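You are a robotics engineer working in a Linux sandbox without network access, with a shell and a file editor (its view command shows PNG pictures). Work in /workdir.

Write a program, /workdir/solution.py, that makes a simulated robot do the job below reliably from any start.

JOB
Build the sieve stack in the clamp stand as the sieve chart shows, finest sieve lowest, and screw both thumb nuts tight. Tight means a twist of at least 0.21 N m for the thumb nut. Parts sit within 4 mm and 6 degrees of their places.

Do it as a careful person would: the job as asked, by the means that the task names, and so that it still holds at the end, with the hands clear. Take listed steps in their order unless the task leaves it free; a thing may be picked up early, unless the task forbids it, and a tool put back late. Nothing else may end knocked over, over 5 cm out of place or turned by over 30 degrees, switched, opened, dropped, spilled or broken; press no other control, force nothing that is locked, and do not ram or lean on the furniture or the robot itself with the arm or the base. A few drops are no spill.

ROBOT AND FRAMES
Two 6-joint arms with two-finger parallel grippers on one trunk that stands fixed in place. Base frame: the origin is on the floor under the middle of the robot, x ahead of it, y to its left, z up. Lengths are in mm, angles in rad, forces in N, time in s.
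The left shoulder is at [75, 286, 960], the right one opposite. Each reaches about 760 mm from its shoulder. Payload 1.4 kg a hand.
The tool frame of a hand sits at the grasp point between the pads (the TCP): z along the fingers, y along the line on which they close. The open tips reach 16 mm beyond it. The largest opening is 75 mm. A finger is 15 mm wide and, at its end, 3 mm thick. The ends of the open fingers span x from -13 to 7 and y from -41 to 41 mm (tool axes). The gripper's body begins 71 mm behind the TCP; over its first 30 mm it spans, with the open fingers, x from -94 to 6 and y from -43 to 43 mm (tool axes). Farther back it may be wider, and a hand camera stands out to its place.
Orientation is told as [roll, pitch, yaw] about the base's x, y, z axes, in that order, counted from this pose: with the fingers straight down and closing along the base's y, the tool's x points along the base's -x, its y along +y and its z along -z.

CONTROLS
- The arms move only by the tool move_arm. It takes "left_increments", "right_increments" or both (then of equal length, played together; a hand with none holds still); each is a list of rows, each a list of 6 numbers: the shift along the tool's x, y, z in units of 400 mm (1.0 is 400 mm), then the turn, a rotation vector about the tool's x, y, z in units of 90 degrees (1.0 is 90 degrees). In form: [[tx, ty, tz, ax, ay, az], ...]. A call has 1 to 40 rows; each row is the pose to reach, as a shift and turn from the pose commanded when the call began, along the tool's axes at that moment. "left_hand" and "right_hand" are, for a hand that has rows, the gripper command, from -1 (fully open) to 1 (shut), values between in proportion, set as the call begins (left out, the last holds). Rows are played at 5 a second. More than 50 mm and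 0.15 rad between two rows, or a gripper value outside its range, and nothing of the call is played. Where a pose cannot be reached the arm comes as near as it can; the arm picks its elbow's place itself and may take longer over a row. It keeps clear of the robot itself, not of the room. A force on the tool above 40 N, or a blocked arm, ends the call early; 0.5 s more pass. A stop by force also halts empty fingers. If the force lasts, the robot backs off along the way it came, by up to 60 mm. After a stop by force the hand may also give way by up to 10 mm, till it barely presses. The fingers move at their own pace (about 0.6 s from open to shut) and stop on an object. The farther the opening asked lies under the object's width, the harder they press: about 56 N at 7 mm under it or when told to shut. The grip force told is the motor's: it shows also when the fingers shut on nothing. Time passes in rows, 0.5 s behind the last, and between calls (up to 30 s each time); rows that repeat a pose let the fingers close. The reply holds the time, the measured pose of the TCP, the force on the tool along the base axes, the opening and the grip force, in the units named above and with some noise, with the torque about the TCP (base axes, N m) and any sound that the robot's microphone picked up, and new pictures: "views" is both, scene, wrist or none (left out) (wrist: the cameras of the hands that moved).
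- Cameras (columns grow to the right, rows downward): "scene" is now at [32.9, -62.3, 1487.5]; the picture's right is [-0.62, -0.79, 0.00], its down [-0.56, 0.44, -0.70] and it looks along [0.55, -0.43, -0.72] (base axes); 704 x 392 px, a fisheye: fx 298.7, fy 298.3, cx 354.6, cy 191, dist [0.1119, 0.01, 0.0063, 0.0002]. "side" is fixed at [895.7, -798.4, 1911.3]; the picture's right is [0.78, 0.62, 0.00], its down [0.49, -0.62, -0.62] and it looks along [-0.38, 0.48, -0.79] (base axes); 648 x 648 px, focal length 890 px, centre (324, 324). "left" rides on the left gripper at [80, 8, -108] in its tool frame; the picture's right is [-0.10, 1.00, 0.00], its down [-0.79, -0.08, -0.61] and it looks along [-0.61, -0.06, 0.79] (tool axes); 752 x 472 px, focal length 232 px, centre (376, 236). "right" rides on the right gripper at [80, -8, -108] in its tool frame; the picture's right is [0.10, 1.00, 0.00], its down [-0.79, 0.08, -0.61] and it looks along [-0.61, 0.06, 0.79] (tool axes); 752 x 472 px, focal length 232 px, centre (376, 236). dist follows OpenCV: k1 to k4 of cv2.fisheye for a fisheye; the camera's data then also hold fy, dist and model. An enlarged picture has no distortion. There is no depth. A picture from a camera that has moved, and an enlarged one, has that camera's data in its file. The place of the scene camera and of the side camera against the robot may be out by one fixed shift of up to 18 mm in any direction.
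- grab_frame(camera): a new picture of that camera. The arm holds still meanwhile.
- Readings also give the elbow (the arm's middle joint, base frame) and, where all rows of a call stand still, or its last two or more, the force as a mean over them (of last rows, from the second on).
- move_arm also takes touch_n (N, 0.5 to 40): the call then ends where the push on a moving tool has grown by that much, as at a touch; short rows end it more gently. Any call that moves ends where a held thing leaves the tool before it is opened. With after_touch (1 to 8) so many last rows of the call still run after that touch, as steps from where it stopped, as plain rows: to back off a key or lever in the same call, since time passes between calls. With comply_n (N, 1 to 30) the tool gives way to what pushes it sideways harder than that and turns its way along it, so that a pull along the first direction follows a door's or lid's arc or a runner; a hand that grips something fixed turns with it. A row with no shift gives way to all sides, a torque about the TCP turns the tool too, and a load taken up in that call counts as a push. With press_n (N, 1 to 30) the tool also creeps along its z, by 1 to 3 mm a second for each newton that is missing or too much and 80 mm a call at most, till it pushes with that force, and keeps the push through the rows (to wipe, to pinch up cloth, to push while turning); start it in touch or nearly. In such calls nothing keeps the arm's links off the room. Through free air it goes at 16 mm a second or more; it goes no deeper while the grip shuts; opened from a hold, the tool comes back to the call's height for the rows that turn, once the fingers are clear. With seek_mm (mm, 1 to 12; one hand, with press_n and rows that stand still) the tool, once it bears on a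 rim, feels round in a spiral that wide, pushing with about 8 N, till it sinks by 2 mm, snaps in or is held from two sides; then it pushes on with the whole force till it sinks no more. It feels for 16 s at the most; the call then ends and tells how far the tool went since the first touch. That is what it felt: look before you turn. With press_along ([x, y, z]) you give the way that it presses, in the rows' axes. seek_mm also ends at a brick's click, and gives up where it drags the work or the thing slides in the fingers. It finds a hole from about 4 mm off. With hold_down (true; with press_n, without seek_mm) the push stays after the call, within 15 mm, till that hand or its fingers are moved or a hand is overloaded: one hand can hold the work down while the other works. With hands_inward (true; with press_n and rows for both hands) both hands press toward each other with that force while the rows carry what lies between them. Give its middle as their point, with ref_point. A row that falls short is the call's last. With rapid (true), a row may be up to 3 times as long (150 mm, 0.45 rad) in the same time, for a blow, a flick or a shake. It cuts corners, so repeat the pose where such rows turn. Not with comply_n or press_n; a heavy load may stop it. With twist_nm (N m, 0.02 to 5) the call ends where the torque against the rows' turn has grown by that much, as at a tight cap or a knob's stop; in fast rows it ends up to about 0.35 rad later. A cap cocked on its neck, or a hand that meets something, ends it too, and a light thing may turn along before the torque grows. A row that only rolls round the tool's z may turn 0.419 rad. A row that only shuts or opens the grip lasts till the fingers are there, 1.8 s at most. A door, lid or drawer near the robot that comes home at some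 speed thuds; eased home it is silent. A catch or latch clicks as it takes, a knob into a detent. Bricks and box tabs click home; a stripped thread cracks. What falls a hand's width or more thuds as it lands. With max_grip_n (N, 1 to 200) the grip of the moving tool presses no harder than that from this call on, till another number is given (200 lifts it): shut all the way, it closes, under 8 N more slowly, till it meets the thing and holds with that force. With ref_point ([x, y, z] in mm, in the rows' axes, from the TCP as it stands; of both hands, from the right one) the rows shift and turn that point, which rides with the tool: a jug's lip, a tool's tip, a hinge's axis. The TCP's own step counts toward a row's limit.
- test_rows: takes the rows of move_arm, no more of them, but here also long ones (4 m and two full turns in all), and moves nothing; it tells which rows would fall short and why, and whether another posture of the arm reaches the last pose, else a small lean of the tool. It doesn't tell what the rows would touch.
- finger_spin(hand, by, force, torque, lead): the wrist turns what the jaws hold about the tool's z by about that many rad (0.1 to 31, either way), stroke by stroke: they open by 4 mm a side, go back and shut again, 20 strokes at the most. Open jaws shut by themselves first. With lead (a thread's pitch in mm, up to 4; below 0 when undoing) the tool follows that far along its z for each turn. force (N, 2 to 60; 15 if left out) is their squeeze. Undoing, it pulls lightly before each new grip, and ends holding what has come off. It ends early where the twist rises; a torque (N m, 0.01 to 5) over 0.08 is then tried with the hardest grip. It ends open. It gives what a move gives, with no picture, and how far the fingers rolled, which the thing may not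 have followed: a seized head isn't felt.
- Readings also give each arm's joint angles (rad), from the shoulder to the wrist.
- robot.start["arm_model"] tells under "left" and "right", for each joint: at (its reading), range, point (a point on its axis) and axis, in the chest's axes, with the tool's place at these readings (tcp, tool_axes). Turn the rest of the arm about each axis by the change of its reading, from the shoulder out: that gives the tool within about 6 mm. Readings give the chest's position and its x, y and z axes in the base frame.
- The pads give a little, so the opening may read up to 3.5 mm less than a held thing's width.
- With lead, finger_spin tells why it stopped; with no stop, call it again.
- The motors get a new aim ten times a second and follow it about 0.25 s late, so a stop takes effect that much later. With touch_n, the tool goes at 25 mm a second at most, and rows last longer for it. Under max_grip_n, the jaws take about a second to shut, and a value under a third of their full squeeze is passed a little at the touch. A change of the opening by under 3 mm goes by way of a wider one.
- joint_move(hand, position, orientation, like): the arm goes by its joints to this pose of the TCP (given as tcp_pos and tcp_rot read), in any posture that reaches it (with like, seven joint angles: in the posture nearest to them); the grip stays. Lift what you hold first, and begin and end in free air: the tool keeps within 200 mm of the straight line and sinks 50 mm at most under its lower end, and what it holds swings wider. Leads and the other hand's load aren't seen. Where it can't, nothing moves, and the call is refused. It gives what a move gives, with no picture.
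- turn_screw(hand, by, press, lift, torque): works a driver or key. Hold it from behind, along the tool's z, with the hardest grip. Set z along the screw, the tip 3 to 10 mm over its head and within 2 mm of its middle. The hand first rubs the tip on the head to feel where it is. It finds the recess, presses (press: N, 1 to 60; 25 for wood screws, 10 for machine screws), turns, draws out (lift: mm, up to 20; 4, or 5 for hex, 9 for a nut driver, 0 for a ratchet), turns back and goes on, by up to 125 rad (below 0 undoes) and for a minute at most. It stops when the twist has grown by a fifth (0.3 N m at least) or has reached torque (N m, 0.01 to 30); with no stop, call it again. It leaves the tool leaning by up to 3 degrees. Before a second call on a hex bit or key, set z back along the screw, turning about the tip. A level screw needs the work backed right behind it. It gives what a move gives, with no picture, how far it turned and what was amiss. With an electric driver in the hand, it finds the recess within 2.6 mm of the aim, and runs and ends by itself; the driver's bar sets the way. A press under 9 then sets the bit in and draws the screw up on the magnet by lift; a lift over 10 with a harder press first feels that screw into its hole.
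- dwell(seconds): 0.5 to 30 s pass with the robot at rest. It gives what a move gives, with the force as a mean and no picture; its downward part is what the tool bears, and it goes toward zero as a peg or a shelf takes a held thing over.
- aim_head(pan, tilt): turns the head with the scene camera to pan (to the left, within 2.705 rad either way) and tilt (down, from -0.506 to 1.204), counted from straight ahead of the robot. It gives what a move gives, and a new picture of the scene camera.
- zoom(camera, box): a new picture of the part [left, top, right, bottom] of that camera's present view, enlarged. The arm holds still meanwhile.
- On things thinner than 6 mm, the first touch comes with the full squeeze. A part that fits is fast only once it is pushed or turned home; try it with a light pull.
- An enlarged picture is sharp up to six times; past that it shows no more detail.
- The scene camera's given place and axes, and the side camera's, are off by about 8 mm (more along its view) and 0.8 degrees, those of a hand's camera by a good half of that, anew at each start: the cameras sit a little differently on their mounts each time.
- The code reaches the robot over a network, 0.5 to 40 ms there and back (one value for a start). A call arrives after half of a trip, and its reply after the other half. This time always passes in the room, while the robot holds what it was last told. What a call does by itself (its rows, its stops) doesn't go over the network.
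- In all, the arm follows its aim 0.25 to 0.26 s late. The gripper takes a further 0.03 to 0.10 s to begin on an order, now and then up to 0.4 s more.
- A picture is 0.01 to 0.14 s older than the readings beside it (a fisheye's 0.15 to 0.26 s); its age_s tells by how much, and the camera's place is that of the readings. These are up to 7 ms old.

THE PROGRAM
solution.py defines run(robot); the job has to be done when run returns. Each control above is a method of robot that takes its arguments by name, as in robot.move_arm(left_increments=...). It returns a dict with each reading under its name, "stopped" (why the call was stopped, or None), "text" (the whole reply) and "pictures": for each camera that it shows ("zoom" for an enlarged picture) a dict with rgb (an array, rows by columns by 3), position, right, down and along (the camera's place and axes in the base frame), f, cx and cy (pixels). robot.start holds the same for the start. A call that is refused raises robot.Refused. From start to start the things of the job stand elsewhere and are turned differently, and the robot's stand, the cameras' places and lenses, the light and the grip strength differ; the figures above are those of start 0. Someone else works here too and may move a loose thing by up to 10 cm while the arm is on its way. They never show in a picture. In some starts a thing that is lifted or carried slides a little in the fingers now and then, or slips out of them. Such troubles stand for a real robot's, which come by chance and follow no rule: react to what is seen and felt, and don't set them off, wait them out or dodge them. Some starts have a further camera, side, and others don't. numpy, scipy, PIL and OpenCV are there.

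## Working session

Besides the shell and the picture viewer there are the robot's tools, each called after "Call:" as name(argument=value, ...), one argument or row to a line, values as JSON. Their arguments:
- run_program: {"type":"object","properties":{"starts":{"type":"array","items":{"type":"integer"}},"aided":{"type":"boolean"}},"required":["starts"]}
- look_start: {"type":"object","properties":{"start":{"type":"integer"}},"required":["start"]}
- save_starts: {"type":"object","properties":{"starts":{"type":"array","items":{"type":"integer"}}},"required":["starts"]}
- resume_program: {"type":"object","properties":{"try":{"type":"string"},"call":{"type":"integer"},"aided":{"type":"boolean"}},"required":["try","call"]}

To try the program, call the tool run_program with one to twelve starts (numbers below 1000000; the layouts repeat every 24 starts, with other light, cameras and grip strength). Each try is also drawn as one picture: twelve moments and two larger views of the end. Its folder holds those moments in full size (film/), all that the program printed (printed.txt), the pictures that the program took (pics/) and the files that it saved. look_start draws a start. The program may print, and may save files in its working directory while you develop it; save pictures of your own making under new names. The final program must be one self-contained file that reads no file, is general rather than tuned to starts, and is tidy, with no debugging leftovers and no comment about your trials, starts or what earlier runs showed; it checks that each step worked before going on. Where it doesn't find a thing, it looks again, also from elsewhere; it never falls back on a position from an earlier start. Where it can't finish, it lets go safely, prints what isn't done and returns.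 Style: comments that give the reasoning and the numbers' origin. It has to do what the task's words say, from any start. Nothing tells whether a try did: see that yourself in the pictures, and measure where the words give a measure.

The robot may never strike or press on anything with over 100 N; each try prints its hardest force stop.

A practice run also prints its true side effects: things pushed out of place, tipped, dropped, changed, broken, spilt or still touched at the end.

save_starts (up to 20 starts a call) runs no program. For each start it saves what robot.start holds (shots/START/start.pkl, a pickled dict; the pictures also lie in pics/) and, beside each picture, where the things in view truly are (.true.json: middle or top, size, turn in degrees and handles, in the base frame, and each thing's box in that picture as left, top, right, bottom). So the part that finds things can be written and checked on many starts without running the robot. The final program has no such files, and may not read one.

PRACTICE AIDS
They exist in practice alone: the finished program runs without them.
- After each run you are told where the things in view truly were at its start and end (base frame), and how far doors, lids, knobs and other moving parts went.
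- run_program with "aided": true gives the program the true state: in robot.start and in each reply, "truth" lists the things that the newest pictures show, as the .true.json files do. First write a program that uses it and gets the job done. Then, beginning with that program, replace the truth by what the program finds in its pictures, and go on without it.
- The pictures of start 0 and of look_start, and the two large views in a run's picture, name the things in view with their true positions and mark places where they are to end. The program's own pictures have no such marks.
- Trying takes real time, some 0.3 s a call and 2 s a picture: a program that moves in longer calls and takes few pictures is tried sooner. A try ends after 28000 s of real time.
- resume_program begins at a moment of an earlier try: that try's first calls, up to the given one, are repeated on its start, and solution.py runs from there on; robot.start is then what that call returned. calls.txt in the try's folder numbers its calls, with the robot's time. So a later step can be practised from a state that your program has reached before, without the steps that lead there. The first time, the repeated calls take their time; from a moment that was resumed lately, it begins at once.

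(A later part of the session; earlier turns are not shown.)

View /tmp/s.png

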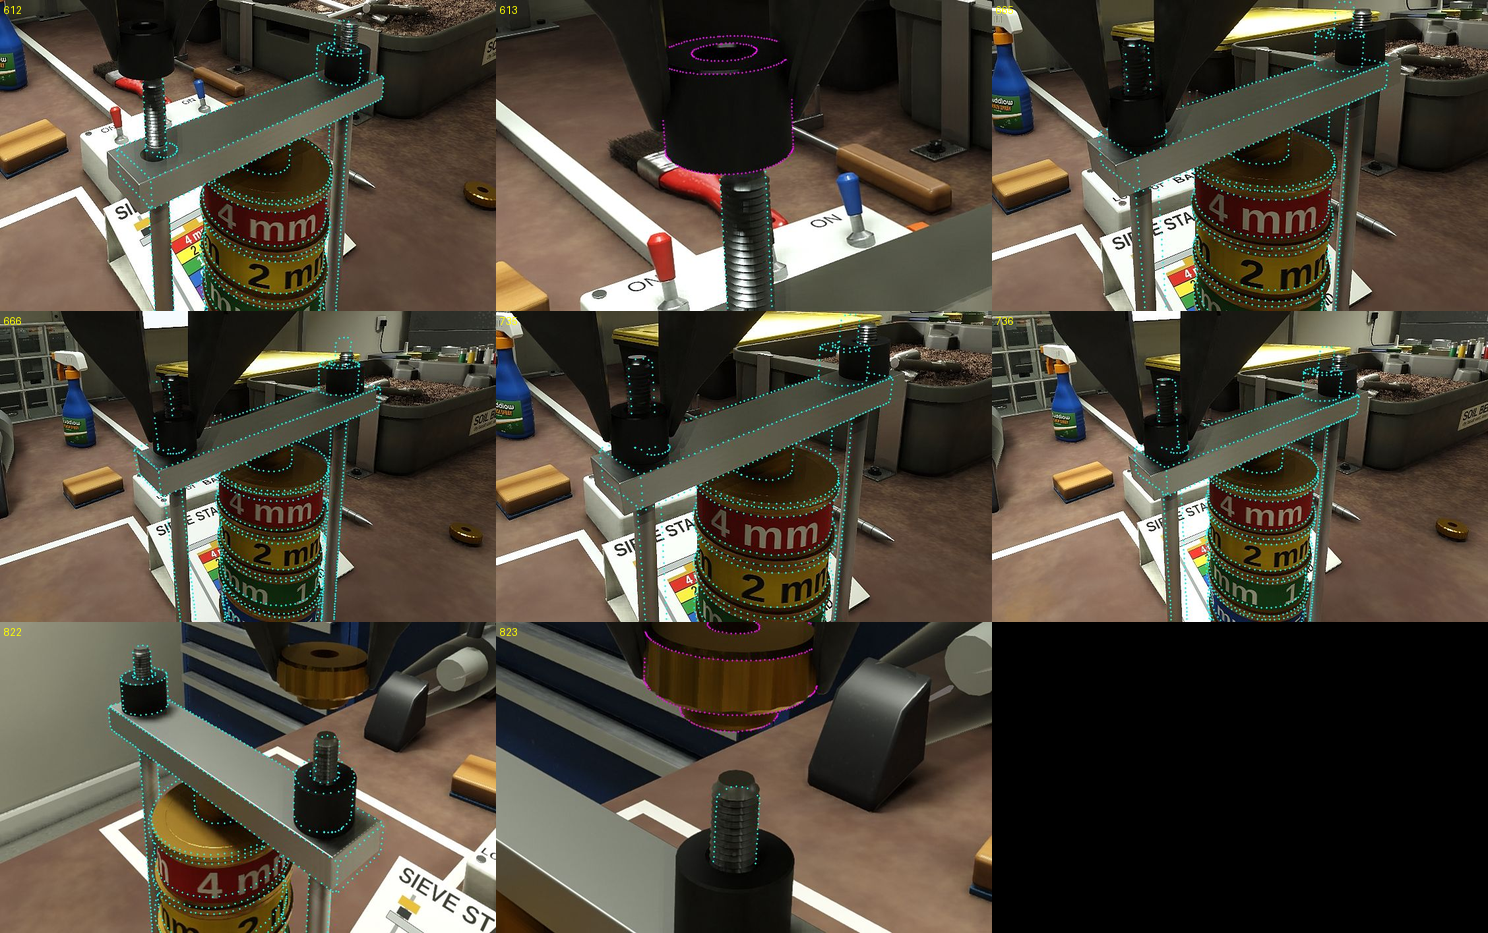

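```bash
cd /workdir && wc -l src/*.py && cat src/a_base.py src/b_shapes.py
```

```text
   88 src/a_base.py
  195 src/b_shapes.py
  167 src/c_vision.py
  146 src/d_survey.py
  288 src/e_arm.py
   79 src/f_plan.py
  398 src/g_job.py
  175 src/h_nuts.py
   52 src/i_run.py
 1588 total
"""Build the sieve stack in the clamp stand and tighten both thumb nuts.

The head camera finds the parts. Every grip and every fit is then guided by the
camera of the working hand, since the arm's readings are further off (some mm,
2 to 6 degrees) than the fits allow (1.5 to 2.5 mm). Lengths are in mm, angles
in rad, and a pose is a pair (position, axes as the columns of a matrix).
"""
import contextlib
import functools
import itertools
from collections import Counter

import cv2
import numpy as np
from scipy.optimize import linear_sum_assignment
from scipy.spatial import ConvexHull
from scipy.spatial.transform import Rotation

DEG = np.pi / 180
X, Y, Z = np.eye(3)
LEVEL = np.eye(3)
FINGERS_DOWN = np.diag([-1.0, 1.0, -1.0])


class Trouble(Exception):
    """A step did not work; the text says what was seen or felt."""


def turn(vector):
    return Rotation.from_rotvec(vector).as_matrix()


def turn_vector(axes):
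    return Rotation.from_matrix(axes).as_rotvec()


def turn_onto(a, b):
    """The smallest rotation that takes the unit vector a onto b."""
    axis = np.cross(a, b)
    return turn(unit(axis) * np.arctan2(norm(axis), a @ b))


def norm(v):
    return np.linalg.norm(v, axis=-1)


def unit(v):
    return v / (norm(v)[..., None] + 1e-12)


def at_most(v, length):
    return min(norm(v), length) * unit(v)


def flat(v):
    return v * (1, 1, 0)


def bearing(v):
    return np.arctan2(v[1], v[0])


def ahead(yaw):
    return np.array([np.cos(yaw), np.sin(yaw), 0.0])


def wrap(angle, period=2 * np.pi):
    return (angle + period / 2) % period - period / 2


def lean(axes):
    return np.arccos(np.clip(axes[2, 2], -1, 1))


def compose(a, b):
    """Pose b, given in the frame of pose a, in the frame that a is given in."""
    return a[0] + a[1] @ b[0], a[1] @ b[1]


def inverse(pose):
    return -pose[1].T @ pose[0], pose[1].T


def hand_axes(yaw, tilt):
    """Tool axes with the fingers leaning by tilt from straight down toward yaw."""
    return turn(Z * yaw) @ turn(-Y * tilt) @ FINGERS_DOWN


# ---------------------------------------------------------------------------
# Shapes: each body tells which edges it shows to an eye, and what it hides.
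# ---------------------------------------------------------------------------

class Turned:
    """A body of revolution. The profile (r, z) runs up the outside and back
    down the inside; creases numbers the corners that show even face on."""

    def __init__(self, profile, creases):
        self.start = np.array(profile, float)
        self.end = np.roll(self.start, -1, 0)
        self.normal = unit((self.end - self.start)[:, ::-1] * (1, -1))
        self.creases = creases

    def edges(self, eye, step):
        reach, facing = norm(eye[:2]) + 1e-9, bearing(eye)
        for i, (r, z) in enumerate(self.start):
            before, after = self.normal[i - 1], self.normal[i]
            if r > 0:
                angle = np.arange(0, 2 * np.pi, step / r)
                view = np.c_[reach * np.cos(angle - facing) - r, np.full(len(angle), eye[2] - z)]
                fronts = (view @ before > 0).astype(int) + (view @ after > 0)
                convex = before[0] * after[1] > before[1] * after[0]
                angle = angle[(fronts == 1) & convex | (fronts == 2) & (i in self.creases)]
                out = np.c_[np.cos(angle), np.sin(angle), 0 * angle]
                yield r * out + z * Z, np.cross(Z, out)
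            # A wall's outline runs where the view grazes it.
            length = norm(self.end[i] - self.start[i])
            if after[0] > 0.5 and length > 2:
                cosine = (r - after[1] / after[0] * (eye[2] - z)) / reach
                for side in (-1, 1) if abs(cosine) < 1 else ():
                    out = ahead(facing + side * np.arccos(cosine))
                    along = after[0] * Z - after[1] * out
                    yield line_points(r * out + z * Z, along, length, step)

    def hides(self, points, eye):
        ray = unit(eye - points)[:, None]
        p = points[:, None]
        (r0, z0), (r1, z1) = self.start.T, self.end.T
        level = z0 == z1
        slope = (r1 - r0) / np.where(level, 1, z1 - z0)
        # Hits within 1.5 mm are the edge's own surface.
        near, far = 1.5, norm(eye - points)[:, None]
        with np.errstate(all="ignore"):
            t = (z0 - p[..., 2]) / ray[..., 2]
            r = norm(p[..., :2] + t[..., None] * ray[..., :2])
            hit = level & (t > near) & (t < far) & ((r - r0) * (r - r1) < 0)
            radius, growth = r0 + slope * (p[..., 2] - z0), slope * ray[..., 2]
            a = (ray[..., :2] ** 2).sum(-1) - growth ** 2
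            b = (ray[..., :2] * p[..., :2]).sum(-1) - radius * growth
            root = np.sqrt(b * b - a * ((p[..., :2] ** 2).sum(-1) - radius ** 2))
            for t in ((root - b) / a, (-root - b) / a):
                z = p[..., 2] + t * ray[..., 2]
                hit |= ~level & (t > near) & (t < far) & ((z - z0) * (z - z1) < 0)
        return hit.any(1)


class Hull:
    """A convex body that only hides things."""

    def __init__(self, corners):
        self.planes = ConvexHull(corners).equations

    def edges(self, eye, step):
        return ()

    def hides(self, points, eye):
        depth = points @ self.planes[:, :3].T + self.planes[:, 3]
        rate = unit(eye - points) @ self.planes[:, :3].T + 1e-12
        t = -depth / rate
        enter = np.where(rate < 0, t, 1.5).max(1)
        return np.where(rate > 0, t, 1e9).min(1) > enter + 0.1


class Block(Hull):
    """A box with upright bores, given as (x, radius)."""

    def __init__(self, size, bores=()):
        self.half = np.array(size) / 2
        self.middle = self.half * Z
        self.bores = bores
        super().__init__([self.middle + self.half * s for s in itertools.product((-1, 1), repeat=3)])

    def edges(self, eye, step):
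        eye = eye - self.middle
        for k, s, t in itertools.product(range(3), (-1, 1), (-1, 1)):
            i, j = (k + 1) % 3, (k + 2) % 3
            if s * eye[i] > self.half[i] or t * eye[j] > self.half[j]:
                corner = self.middle + self.half * (s * LEVEL[i] + t * LEVEL[j] - LEVEL[k])
                yield line_points(corner, LEVEL[k], 2 * self.half[k], step)
        for x, r in self.bores if abs(eye[2]) > self.half[2] else ():
            angle = np.arange(0, 2 * np.pi, step / r / 2)
            out = np.c_[np.cos(angle), np.sin(angle), 0 * angle]
            yield self.middle + x * X + np.sign(eye[2]) * self.half * Z + r * out, np.cross(Z, out)


class Wire:
    """A fixed outline, for a body that is always seen from the same side."""

    def __init__(self, corners):
        self.corners = np.array(corners, float)

    def edges(self, eye, step):
        return [line_points(a, unit(b - a), norm(b - a), step) for a, b in itertools.pairwise(self.corners)]

    def hides(self, points, eye):
        return np.zeros(len(points), bool)


class Shifted:
    """A body set at another place."""

    def __init__(self, body, at):
        self.body, self.at = body, at

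    def edges(self, eye, step):
        return [(points + self.at, tangents) for points, tangents in self.body.edges(eye - self.at, step)]

    def hides(self, points, eye):
        return self.body.hides(points - self.at, eye - self.at)


def line_points(start, along, length, step):
    n = max(1, round(length / step))
    return start + np.outer((np.arange(n) + 0.5) * length / n, along), np.tile(along, (n, 1))


class Shape:
    """Bodies that move as one. step is the spacing of the edge samples, and posts
    are upright cylinders (x, y, radius, height) that cover it, to keep clear of."""

    def __init__(self, bodies, step, posts=()):
        self.bodies, self.step, self.posts = bodies, step, posts

    def joined(self, other, at):
        """This shape with another one set on it."""
        return Shape(self.bodies + [Shifted(body, at) for body in other.bodies], self.step,
                     self.posts + [(x + at[0], y + at[1], r, top + at[2]) for x, y, r, top in other.posts])

    def hides(self, pose, points, eye):
        points, eye = (points - pose[0]) @ pose[1], (eye - pose[0]) @ pose[1]
        return np.any([body.hides(points, eye) for body in self.bodies], 0)

    def edges(self, pose, eye, others=()):
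        """Points and tangents, in the shape's frame, of the edges that the eye
        sees past the shape itself and past others, a list of (shape, pose)."""
        found = [e for body in self.bodies for e in body.edges((eye - pose[0]) @ pose[1], self.step)]
        points, tangents = (np.concatenate(part) for part in zip(*found))
        for shape, where in [(self, pose), *others]:
            seen = ~shape.hides(where, pose[0] + points @ pose[1].T, eye)
            points, tangents = points[seen], tangents[seen]
        return points, tangents


# The parts' sizes, as measured on the parts. Each frame sits under the middle
# of its part; the bar's and the stand's x runs through both holes or rods.
ROD_X, ROD_TOP, PLATE_TOP = 58.0, 246.0, 14.0
SPIGOT = 6.0  # how deep a sieve or the lid sits in the sieve below
PITCH = 30.0 - SPIGOT
LID_SEAT = PLATE_TOP + 7 * PITCH
BAR_SEAT = LID_SEAT + 22
SLEEVE_SEAT = BAR_SEAT + 12
NUT_SEAT = SLEEVE_SEAT + 16
THREAD_START = ROD_TOP - 7  # a nut slides on this far before its thread takes

ROD = Turned([(0, PLATE_TOP), (4, PLATE_TOP), (4, 218), (3.7, 218), (3.7, 245), (2.7, ROD_TOP), (0, ROD_TOP)], (2,))
RING = Turned([(26.8, PLATE_TOP), (30.5, PLATE_TOP), (30.5, 19), (26.8, 19)], range(4))
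RODS = Shape([Shifted(ROD, -ROD_X * X), Shifted(ROD, ROD_X * X)], 1.0)
STAND = Shape(RODS.bodies + [Shifted(Block((149.5, 75, 12)), 2 * Z), RING], 2.5,
              [(x, y, 29, 19) for x in (-52, 0, 52) for y in (-15, 15)]
              + [(x, 0, 4, ROD_TOP) for x in (-ROD_X, ROD_X)])
SIEVE = Shape([Turned([(0, 0), (23.7, 0), (25.8, 2.2), (25.8, 6), (28, 6), (29, 6.7), (29, 7.9), (27.4, 9.1),
                       (27.4, 10.4), (27.4, 26.3), (29, 28.2), (29, 29), (28.4, 30), (27.2, 30), (26.5, 29.3),
                       (26.5, 7), (0, 7)], (8, 9, 14))], 1.5, [(0, 0, 29, 30)])
LID = Shape([Turned([(0, 0), (24, 0), (25.8, 2.2), (25.8, 6), (29, 6), (29, 8), (12, 8), (12, 21.2), (11.2, 22),
                     (0, 22)], (5, 6, 7))], 1.2, [(0, 0, 29, 8), (0, 0, 12, 22)])
BAR = Shape([Block((144, 24, 12), [(-ROD_X, 5.15), (ROD_X, 5.15)])], 2.0, [(x, 0, 14, 12) for x in range(-60, 61, 15)])
SLEEVE = Shape([Turned([(5, 0), (9.5, 0), (10, 0.5), (10, 15.5), (9.5, 16), (5, 16)], (3, 5))],
               0.6, [(0, 0, 10, 16)])
NUT = Shape([Turned([(4.2, 0), (7.5, 0), (8, 0.5), (8, 5), (13, 5), (14, 6), (14, 14), (13, 15), (4.2, 15)],
                    (6, 8))], 0.7, [(0, 0, 14, 15)])

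# A finger in the tool frame: corners (x, z) of its wedge, and its thickness at each.
FINGER = [(7, 16, 2.5), (-4.5, 16, 2.5), (-55, -45, 20), (-92, -55, 24), (-92, -65, 26), (7, -65, 26)]
# The outline that the fully open fingers show to their own camera.
FINGERTIPS = Shape([Wire(np.array([(7, 44.9, -12), (7, 43, -1.6), (7, 40, 15), (7, 37.5, 16), (-4.5, 37.5, 16),
                                   (-18, 37.5, 0.9)]) * (1, side, 1)) for side in (-1, 1)], 0.5)


def gripper(gap):
    """The fingers at this opening, and the body behind them."""
    return Shape([Hull([(x, side * (gap / 2 + k * thick), z) for x, z, thick in FINGER for k in (0, 1)])
                  for side in (-1, 1)] + [Hull(list(itertools.product((-94, 6), (-43, 43), (-101, -71))))], 1.0)
```

```bash
cd /workdir && cat src/c_vision.py src/d_survey.py
```

```text
# ---------------------------------------------------------------------------
# Seeing: lay a shape's edges onto the edges in a picture.
# ---------------------------------------------------------------------------

DIRECTIONS = 12  # edge directions that the coarse search tells apart
ENOUGH_SUPPORT = 0.42  # an outline laid on mere clutter finds edges along a third of its length


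class View:
    """A picture and its pinhole camera; axes holds right, down and along as columns."""

    def __init__(self, rgb, eye, axes, f, centre):
        self.rgb, self.eye, self.axes, self.f, self.centre = rgb, eye, axes, f, np.array(centre, float)
        self.smooth = cv2.GaussianBlur(rgb.astype(np.float32), (0, 0), 0.8)

    @classmethod
    def of(cls, picture, change=(np.zeros(3), LEVEL)):
        axes = turn(turn_vector(np.c_[picture["right"], picture["down"], picture["along"]].astype(float)))
        eye, axes = compose(change, (np.array(picture["position"], float), axes))
        return cls(np.asarray(picture["rgb"]), eye, axes, picture["f"], (picture["cx"], picture["cy"]))

    def pixels(self, points):
        local = (points - self.eye) @ self.axes
        return self.centre - 0.5 + self.f * local[..., :2] / np.maximum(local[..., 2:], 1.0)

    def shows(self, pixels, border=0):
        return ((pixels >= border) & (pixels <= np.array(self.rgb.shape[1::-1]) - 1 - border)).all(-1)

    def colours(self, pixels):
        grid = pixels.reshape(len(pixels), -1, 2).astype(np.float32)
        found = cv2.remap(self.smooth, grid, None, cv2.INTER_LINEAR, borderMode=cv2.BORDER_REPLICATE)
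        return found.reshape(*pixels.shape[:-1], 3)

    def outline(self, pose, points, tangents):
        """Where edge points appear, and the edges' normals there."""
        world = pose[0] + points @ pose[1].T
        pixels = self.pixels(world)
        along = unit(self.pixels(world + 0.1 * tangents @ pose[1].T) - pixels)
        return pixels, along[:, ::-1] * (1, -1)

    def edge_maps(self, scale):
        """For each direction, a shrunken map of how clearly an edge runs that way."""
        small = cv2.resize(self.smooth, None, fx=scale, fy=scale, interpolation=cv2.INTER_AREA)
        small = np.log(small + 20)  # so that edges in the shade count too
        gx, gy = (cv2.Sobel(small, cv2.CV_32F, i, 1 - i, scale=1 / 8) for i in (1, 0))
        xx, xy, yy = (gx * gx).sum(-1), (gx * gy).sum(-1), (gy * gy).sum(-1)
        slopes = [np.sqrt(np.abs(c * c * xx + 2 * c * s * xy + s * s * yy))
                  for c, s, _ in np.float32([ahead(k * np.pi / DIRECTIONS) for k in range(DIRECTIONS)])]
        maps = []
        for k, across in enumerate(slopes):
            clear = np.maximum(across - 1.5 * slopes[k - DIRECTIONS // 2], 0) / (across + 0.08)
            maps.append(cv2.GaussianBlur(clear, (0, 0), 0.7))
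        return maps

    def edge_peaks(self, pixels, normals, span):
        """Offsets and clearness (0 to 1) of all edges within span pixels along each normal."""
        offsets = np.arange(-span - 2, span + 3)
        line = pixels[:, None] + offsets[:, None] * normals[:, None]
        sideways = (normals[:, ::-1] * (1, -1))[:, None]
        profile = sum(self.colours(line + k * sideways) for k in (-1.5, 0, 1.5)) / 3
        slope = norm(profile[:, 2:] - profile[:, :-2]) / 2
        before, here, after = slope[:, :-2], slope[:, 1:-1], slope[:, 2:]
        peak = (here >= before) & (here > after)
        exact = offsets[2:-2] + peak * (after - before) / np.maximum(4 * here - 2 * before - 2 * after, 1e-6)
        contrast = (here / (profile[:, 2:-2].mean(-1) + 25)) ** 2
        return exact, peak * contrast / (contrast + 0.06 ** 2)


def direction_bins(normals):
    return np.round(bearing(normals.T) * DIRECTIONS / np.pi).astype(int) % DIRECTIONS


class Fit:
    """A pose found in pictures. support is the share of the outline that lies on edges."""

    def __init__(self, pose, support):
        self.pose, self.support = pose, support


def refine(views, shape, pose, guess, spread, others=(), start=1.2):
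    """Pull the outline onto the edges near it, from start mm away down to a pixel.
    spread (x, y, z, and turns about them) is how far the truth may lie from guess."""
    support = 0.0
    for stage, width in enumerate(start * np.array([1, 1, 0.7, 0.5, 0.35, 0.25, 0.15, 0.1])):
        if stage in (0, 3):
            outlines = [shape.edges(pose, view.eye, others) for view in views]
            shown = [points[view.shows(view.pixels(pose[0] + points @ pose[1].T))]
                     for view, (points, _) in zip(views, outlines)]
            if sum(map(len, shown)) < 15:
                return Fit(pose, 0.0)
            pivot = np.concatenate(shown).mean(0)
        middle = pose[0] + pose[1] @ pivot
        prior = 1 / np.square(spread)
        matrix = np.diag(prior)
        pull = prior * np.r_[guess[0] + guess[1] @ pivot - middle, turn_vector(guess[1] @ pose[1].T)]
        matches = []
        for view, (points, tangents) in zip(views, outlines):
            pixels, normals = view.outline(pose, points, tangents)
            inside = view.shows(pixels, 4)
            if not inside.any():
                continue
            pixels, normals, world = pixels[inside], normals[inside], pose[0] + points[inside] @ pose[1].T
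            sigma = max(width * view.f / norm(middle - view.eye), 0.9)
            offsets, clearness = view.edge_peaks(pixels, normals, int(2.5 * sigma) + 1)
            share = clearness * np.exp(-0.5 * (offsets / sigma) ** 2)
            matches.append(share.max(1))
            miss = (share * offsets).sum(1) / (share.sum(1) + 1e-9)
            # Neighbouring samples err together, so each counts as good to 2 px only.
            weight = share.max(1) / max(2.0, sigma) ** 2
            moves = [*LEVEL, *(np.cross(axis, world - middle) for axis in LEVEL)]
            rates = np.stack([((view.pixels(world + 1e-3 * m) - pixels) * normals).sum(1) / 1e-3 for m in moves], 1)
            matrix += rates.T @ (rates * weight[:, None])
            pull += rates.T @ (miss * weight)
        step = np.linalg.solve(matrix, pull)
        axes = turn(step[3:]) @ pose[1]
        pose = middle + step[:3] - axes @ pivot, axes
        support = np.concatenate(matches).mean() if matches else 0.0
    return Fit(pose, support)


def locate(views, shape, guess, reach, tilt=2 * DEG, yaw=0.0, others=(), grain=0.8):
    """Find a shape that lies within reach mm, tilt and yaw of guess. All poses are
    tried in steps of grain mm, and the best ones are then refined."""
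    view = views[0]
    points, tangents = shape.edges(guess, view.eye, others)
    inside = view.shows(view.pixels(guess[0] + points @ guess[1].T))
    if inside.sum() < 15:
        return Fit(guess, 0.0)
    every = max(1, inside.sum() // 110)
    points, tangents = points[inside][::every], tangents[inside][::every]
    pivot = points.mean(0)
    size = np.percentile(norm(points - pivot), 90)
    middle = guess[0] + guess[1] @ pivot
    distance = norm(middle - view.eye)
    scale = min(1.0, (middle - view.eye) @ view.axes[:, 2] / view.f / grain)
    maps = np.pad(view.edge_maps(scale), ((0, 0), (1, 1), (1, 1)))

    def steps(limit, step):
        n = int(limit / step + 0.5)
        return np.arange(-n, n + 1) * step

    # The steps in depth and angle shift the outline's far points by 1.2 and 2 grains.
    shifts = np.array(list(itertools.product(*[steps(reach, grain)] * 2, steps(reach, 1.2 * grain * distance / size))))
    shifts = shifts[norm(shifts) < 1.1 * reach] @ turn_onto(Z, unit(middle - view.eye)).T
    angle = 2 * grain / size
    found = []
    for angles in itertools.product(steps(tilt, angle), steps(tilt, angle), steps(yaw, angle)):
        axes = turn(angles) @ guess[1]
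        _, normals = view.outline((middle, axes), points - pivot, tangents)
        x, y, z = (np.float32((middle - view.eye + (points - pivot) @ axes.T) @ view.axes).T[:, :, None]
                   + np.float32(shifts @ view.axes).T[:, None])
        u, v = (np.clip(np.int32(w / z * np.float32(view.f * scale) + np.float32(centre * scale + 1)), 0, n - 1)
                for w, centre, n in zip((x, y), view.centre, maps.shape[:0:-1]))
        scores = maps[direction_bins(normals)[:, None], v, u].mean(0)
        found += [(scores[i], middle + shifts[i], axes) for i in np.argsort(-scores)[:12]]
    found.sort(key=lambda f: -f[0])
    spread = np.r_[[reach / 2] * 3, tilt / 2, tilt / 2, yaw / 2] + 1e-4
    tried, fits = [], []
    for score, middle, axes in found:
        if len(fits) == 4 or score < 0.75 * found[0][0]:
            break
        if all(norm(middle - other) > 3 * grain for other in tried):
            tried.append(middle)
            fits.append(refine(views, shape, (middle - axes @ pivot, axes), guess, spread, others, 1.3 * grain))
    return max(fits, key=lambda fit: fit.support)


# ---------------------------------------------------------------------------
# Finding the parts with the head camera.
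# ---------------------------------------------------------------------------

BENCH_AREA = (240, 720, -620, 420)  # x and y limits: what the arms can reach of a bench ahead
BENCH_HEIGHTS = np.arange(690, 871, 15)  # 15 changes a rim's size in the picture by 2 %

# The chart's order from the bottom up, and the colour of each label band in the shade.
BANDS = {"pan": (10, 8, 6), "0.125 mm sieve": (74, 63, 48), "0.25 mm sieve": (37, 18, 54),
         "0.5 mm sieve": (12, 16, 27), "1 mm sieve": (18, 27, 11), "2 mm sieve": (110, 84, 10),
         "4 mm sieve": (50, 10, 6)}

SHAPES = dict.fromkeys(BANDS, SIEVE) | {"stand": STAND, "lid": LID, "bar": BAR, "sleeve": SLEEVE, "nut": NUT}

# For each shape: the height of the face by which it is spotted from above, and
# the turn after which it looks the same again.
FACES = {SIEVE: (29, 0), STAND: (16, np.pi), BAR: (12, np.pi), LID: (8, 0), NUT: (15, 0), SLEEVE: (16, 0)}
PLAN_SCALE = 0.55  # the search runs at about 1 px a mm, the head camera's sharpness


class Part:
    def __init__(self, name, shape, pose):
        self.name, self.shape, self.pose = name, shape, pose


def fisheye_pixel(picture, point):
    x, y, z = ((point - picture["position"]) @ picture[k] for k in ("right", "down", "along"))
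    angle = np.arctan2(np.hypot(x, y), z)
    angle *= 1 + sum(k * angle ** (2 * i + 2) for i, k in enumerate(picture["dist"]))
    return np.array([picture["cx"], picture["cy"]]) + picture["f"] * angle * unit(np.array([x, y]))


def plan_view(tiles, height):
    """Join pictures from one eye into one that looks straight down, at 1.6 px a mm
    on the given level. In it every level circle is a true circle."""
    k, eye, (x0, x1, y0, y1) = 1.6, tiles[0].eye, BENCH_AREA
    size = int(k * (y1 - y0)), int(k * (x1 - x0))
    u, v = np.meshgrid(np.linspace(0, size[0], 3), np.linspace(0, size[1], 3))
    marks = np.stack([x1 - (v + 0.5) / k, y1 - (u + 0.5) / k, 0 * u + height], -1).reshape(-1, 3)
    total = 0
    for tile in tiles:
        rows, columns = (np.minimum(np.arange(n), np.arange(n)[::-1]) for n in tile.rgb.shape[:2])
        fade = np.minimum(np.minimum.outer(rows, columns), 60).astype(np.float32)[..., None]
        warp = cv2.findHomography(tile.pixels(marks), np.c_[u.ravel(), v.ravel()])[0]
        total = total + cv2.warpPerspective(np.dstack([tile.rgb * fade, fade]), warp, size)
    return View(total[..., :3] / (total[..., 3:] + 1e-6), eye, np.c_[-Y, -X, -Z],
                k * (eye[2] - height), (k * (y1 - eye[1]), k * (x1 - eye[0])))


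def slide_scores(maps, pixels, normals, span):
    """The mean edge clearness under an outline, for every shift of it up to span (x, y)."""
    height, width = maps[0].shape
    total = np.zeros((2 * span[1] + 1, 2 * span[0] + 1), np.float32)
    for (u, v), k in zip((np.round(pixels).astype(int) - span).tolist(), direction_bins(normals)):
        u0, v0, u1, v1 = max(u, 0), max(v, 0), min(u + total.shape[1], width), min(v + total.shape[0], height)
        if u0 < u1 and v0 < v1:
            total[v0 - v:v1 - v, u0 - u:u1 - u] += maps[k][v0:v1, u0:u1]
    return total / max(len(pixels), 1)


def peaks(scores, count, apart):
    """The best local maxima of a map, as (score, (x, y))."""
    v, u = np.nonzero(scores >= np.maximum(cv2.dilate(scores, np.ones((2 * apart + 1,) * 2)), 1e-3))
    return [(scores[v[i], u[i]], np.array([u[i], v[i]])) for i in np.argsort(-scores[v, u])[:count]]


def spot(view, maps, shape, bench, count):
    """Likely poses of a shape on the bench, best first, by its face seen from above."""
    (face, period), scale = FACES[shape], PLAN_SCALE
    points, tangents = shape.edges((np.zeros(3), LEVEL), 1e4 * Z)
    on_face = np.abs(points[:, 2] - face) < 2.1
    middle = np.array([np.mean(BENCH_AREA[:2]), np.mean(BENCH_AREA[2:]), bench])
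    span = np.array(maps[0].shape[::-1]) // 2
    mm = (view.eye[2] - bench - face) / view.f / scale
    found = []
    for yaw in np.arange(0, period + 1e-6, 2 * DEG):
        pixels, normals = view.outline((middle, turn(Z * yaw)), points[on_face][::2], tangents[on_face][::2])
        for score, at in peaks(slide_scores(maps, (pixels + 0.5) * scale - 0.5, normals, span), count, 5):
            found.append((score, (middle + view.axes[:, :2] @ (at - span) * mm, turn(Z * yaw))))
    return sorted(found, key=lambda f: -f[0])[:count]


def wall_colours(view, shape, pose, radius, heights):
    """Colours of a round part's near wall at this radius and these heights."""
    facing = bearing((view.eye - pose[0]) @ pose[1])
    points = pose[0] + np.array([radius * ahead(facing + a) + z * Z
                                 for a in np.linspace(-1, 1, 31) for z in heights]) @ pose[1].T
    pixels = view.pixels(points)
    pixels = pixels[~shape.hides(pose, points, view.eye) & view.shows(pixels)]
    return view.colours(pixels) if len(pixels) else np.full((1, 3), 128.0)


def band_mismatch(view, pose, names):
    """How unlike the named sieves' colours a band is. Hue counts more than
    brightness, and only the best quarter counts, as lettering covers much of it."""
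    band = wall_colours(view, SIEVE, pose, 27.4, (13.5, 15, 17, 19, 21, 22.5))
    apart = np.log(band + 12)[:, None] - np.log(np.array([BANDS[name] for name in names]) + 12)
    brighter = apart.mean(-1)
    return np.percentile(np.hypot(norm(apart - brighter[..., None]), 0.45 * brighter), 25, axis=0)


def colour_suits(view, shape, pose):
    """Lid and nuts are brass, with far less blue than the bench; sleeves are black."""
    if shape is SLEEVE:
        return np.median(wall_colours(view, shape, pose, 10, (5, 8, 11))) < 70
    if shape in (LID, NUT):
        wall = (12, (12, 15, 18)) if shape is LID else (14, (8, 10, 12))
        red, _, blue = np.median(wall_colours(view, shape, pose, *wall), 0)
        return blue < 0.42 * red
    return True


def bench_height(tiles):
    """The rims' known size tells how far away the bench is."""
    view = plan_view(tiles, BENCH_HEIGHTS.mean())
    maps = view.edge_maps(PLAN_SCALE)
    rims = max((spot(view, maps, SIEVE, height, 5) for height in BENCH_HEIGHTS),
               key=lambda rims: sum(score for score, _ in rims))
    return np.median([refine([view], SIEVE, pose, pose, (20, 20, 20, 1e-4, 1e-4, 1e-4)).pose[0][2]
                      for _, pose in rims])


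def find_parts(tiles, bench, names, known):
    """Those of the named parts that stand upright on the bench, apart from the known ones."""
    view = plan_view(tiles, bench)
    maps = view.edge_maps(PLAN_SCALE)
    parts = []
    for shape, (_, period) in FACES.items():
        wanted = [name for name in names if SHAPES[name] is shape]
        spread = (3, 3, 0.1, 1e-4, 1e-4, 1e-4 + 0.01 * period)
        likely = spot(view, maps, shape, bench, 5 if period else len(wanted) + 16) if wanted else []
        found = []
        for fit in sorted((refine([view], shape, pose, pose, spread) for _, pose in likely), key=lambda f: -f.support):
            middle = fit.pose[0][None] + 8 * Z
            taken = any(norm(fit.pose[0] - p.pose[0]) < 18 or p.shape.hides(p.pose, middle, view.eye)[0]
                        for p in known + parts + found)
            if (len(found) < len(wanted) and not taken and fit.support > ENOUGH_SUPPORT
                    and colour_suits(view, shape, fit.pose)):
                found.append(Part(wanted[0], shape, fit.pose))
        if shape is SIEVE and found:
            for i, j in zip(*linear_sum_assignment([band_mismatch(view, p.pose, wanted) for p in found])):
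                found[i].name = wanted[j]
        parts += found
    return parts
```

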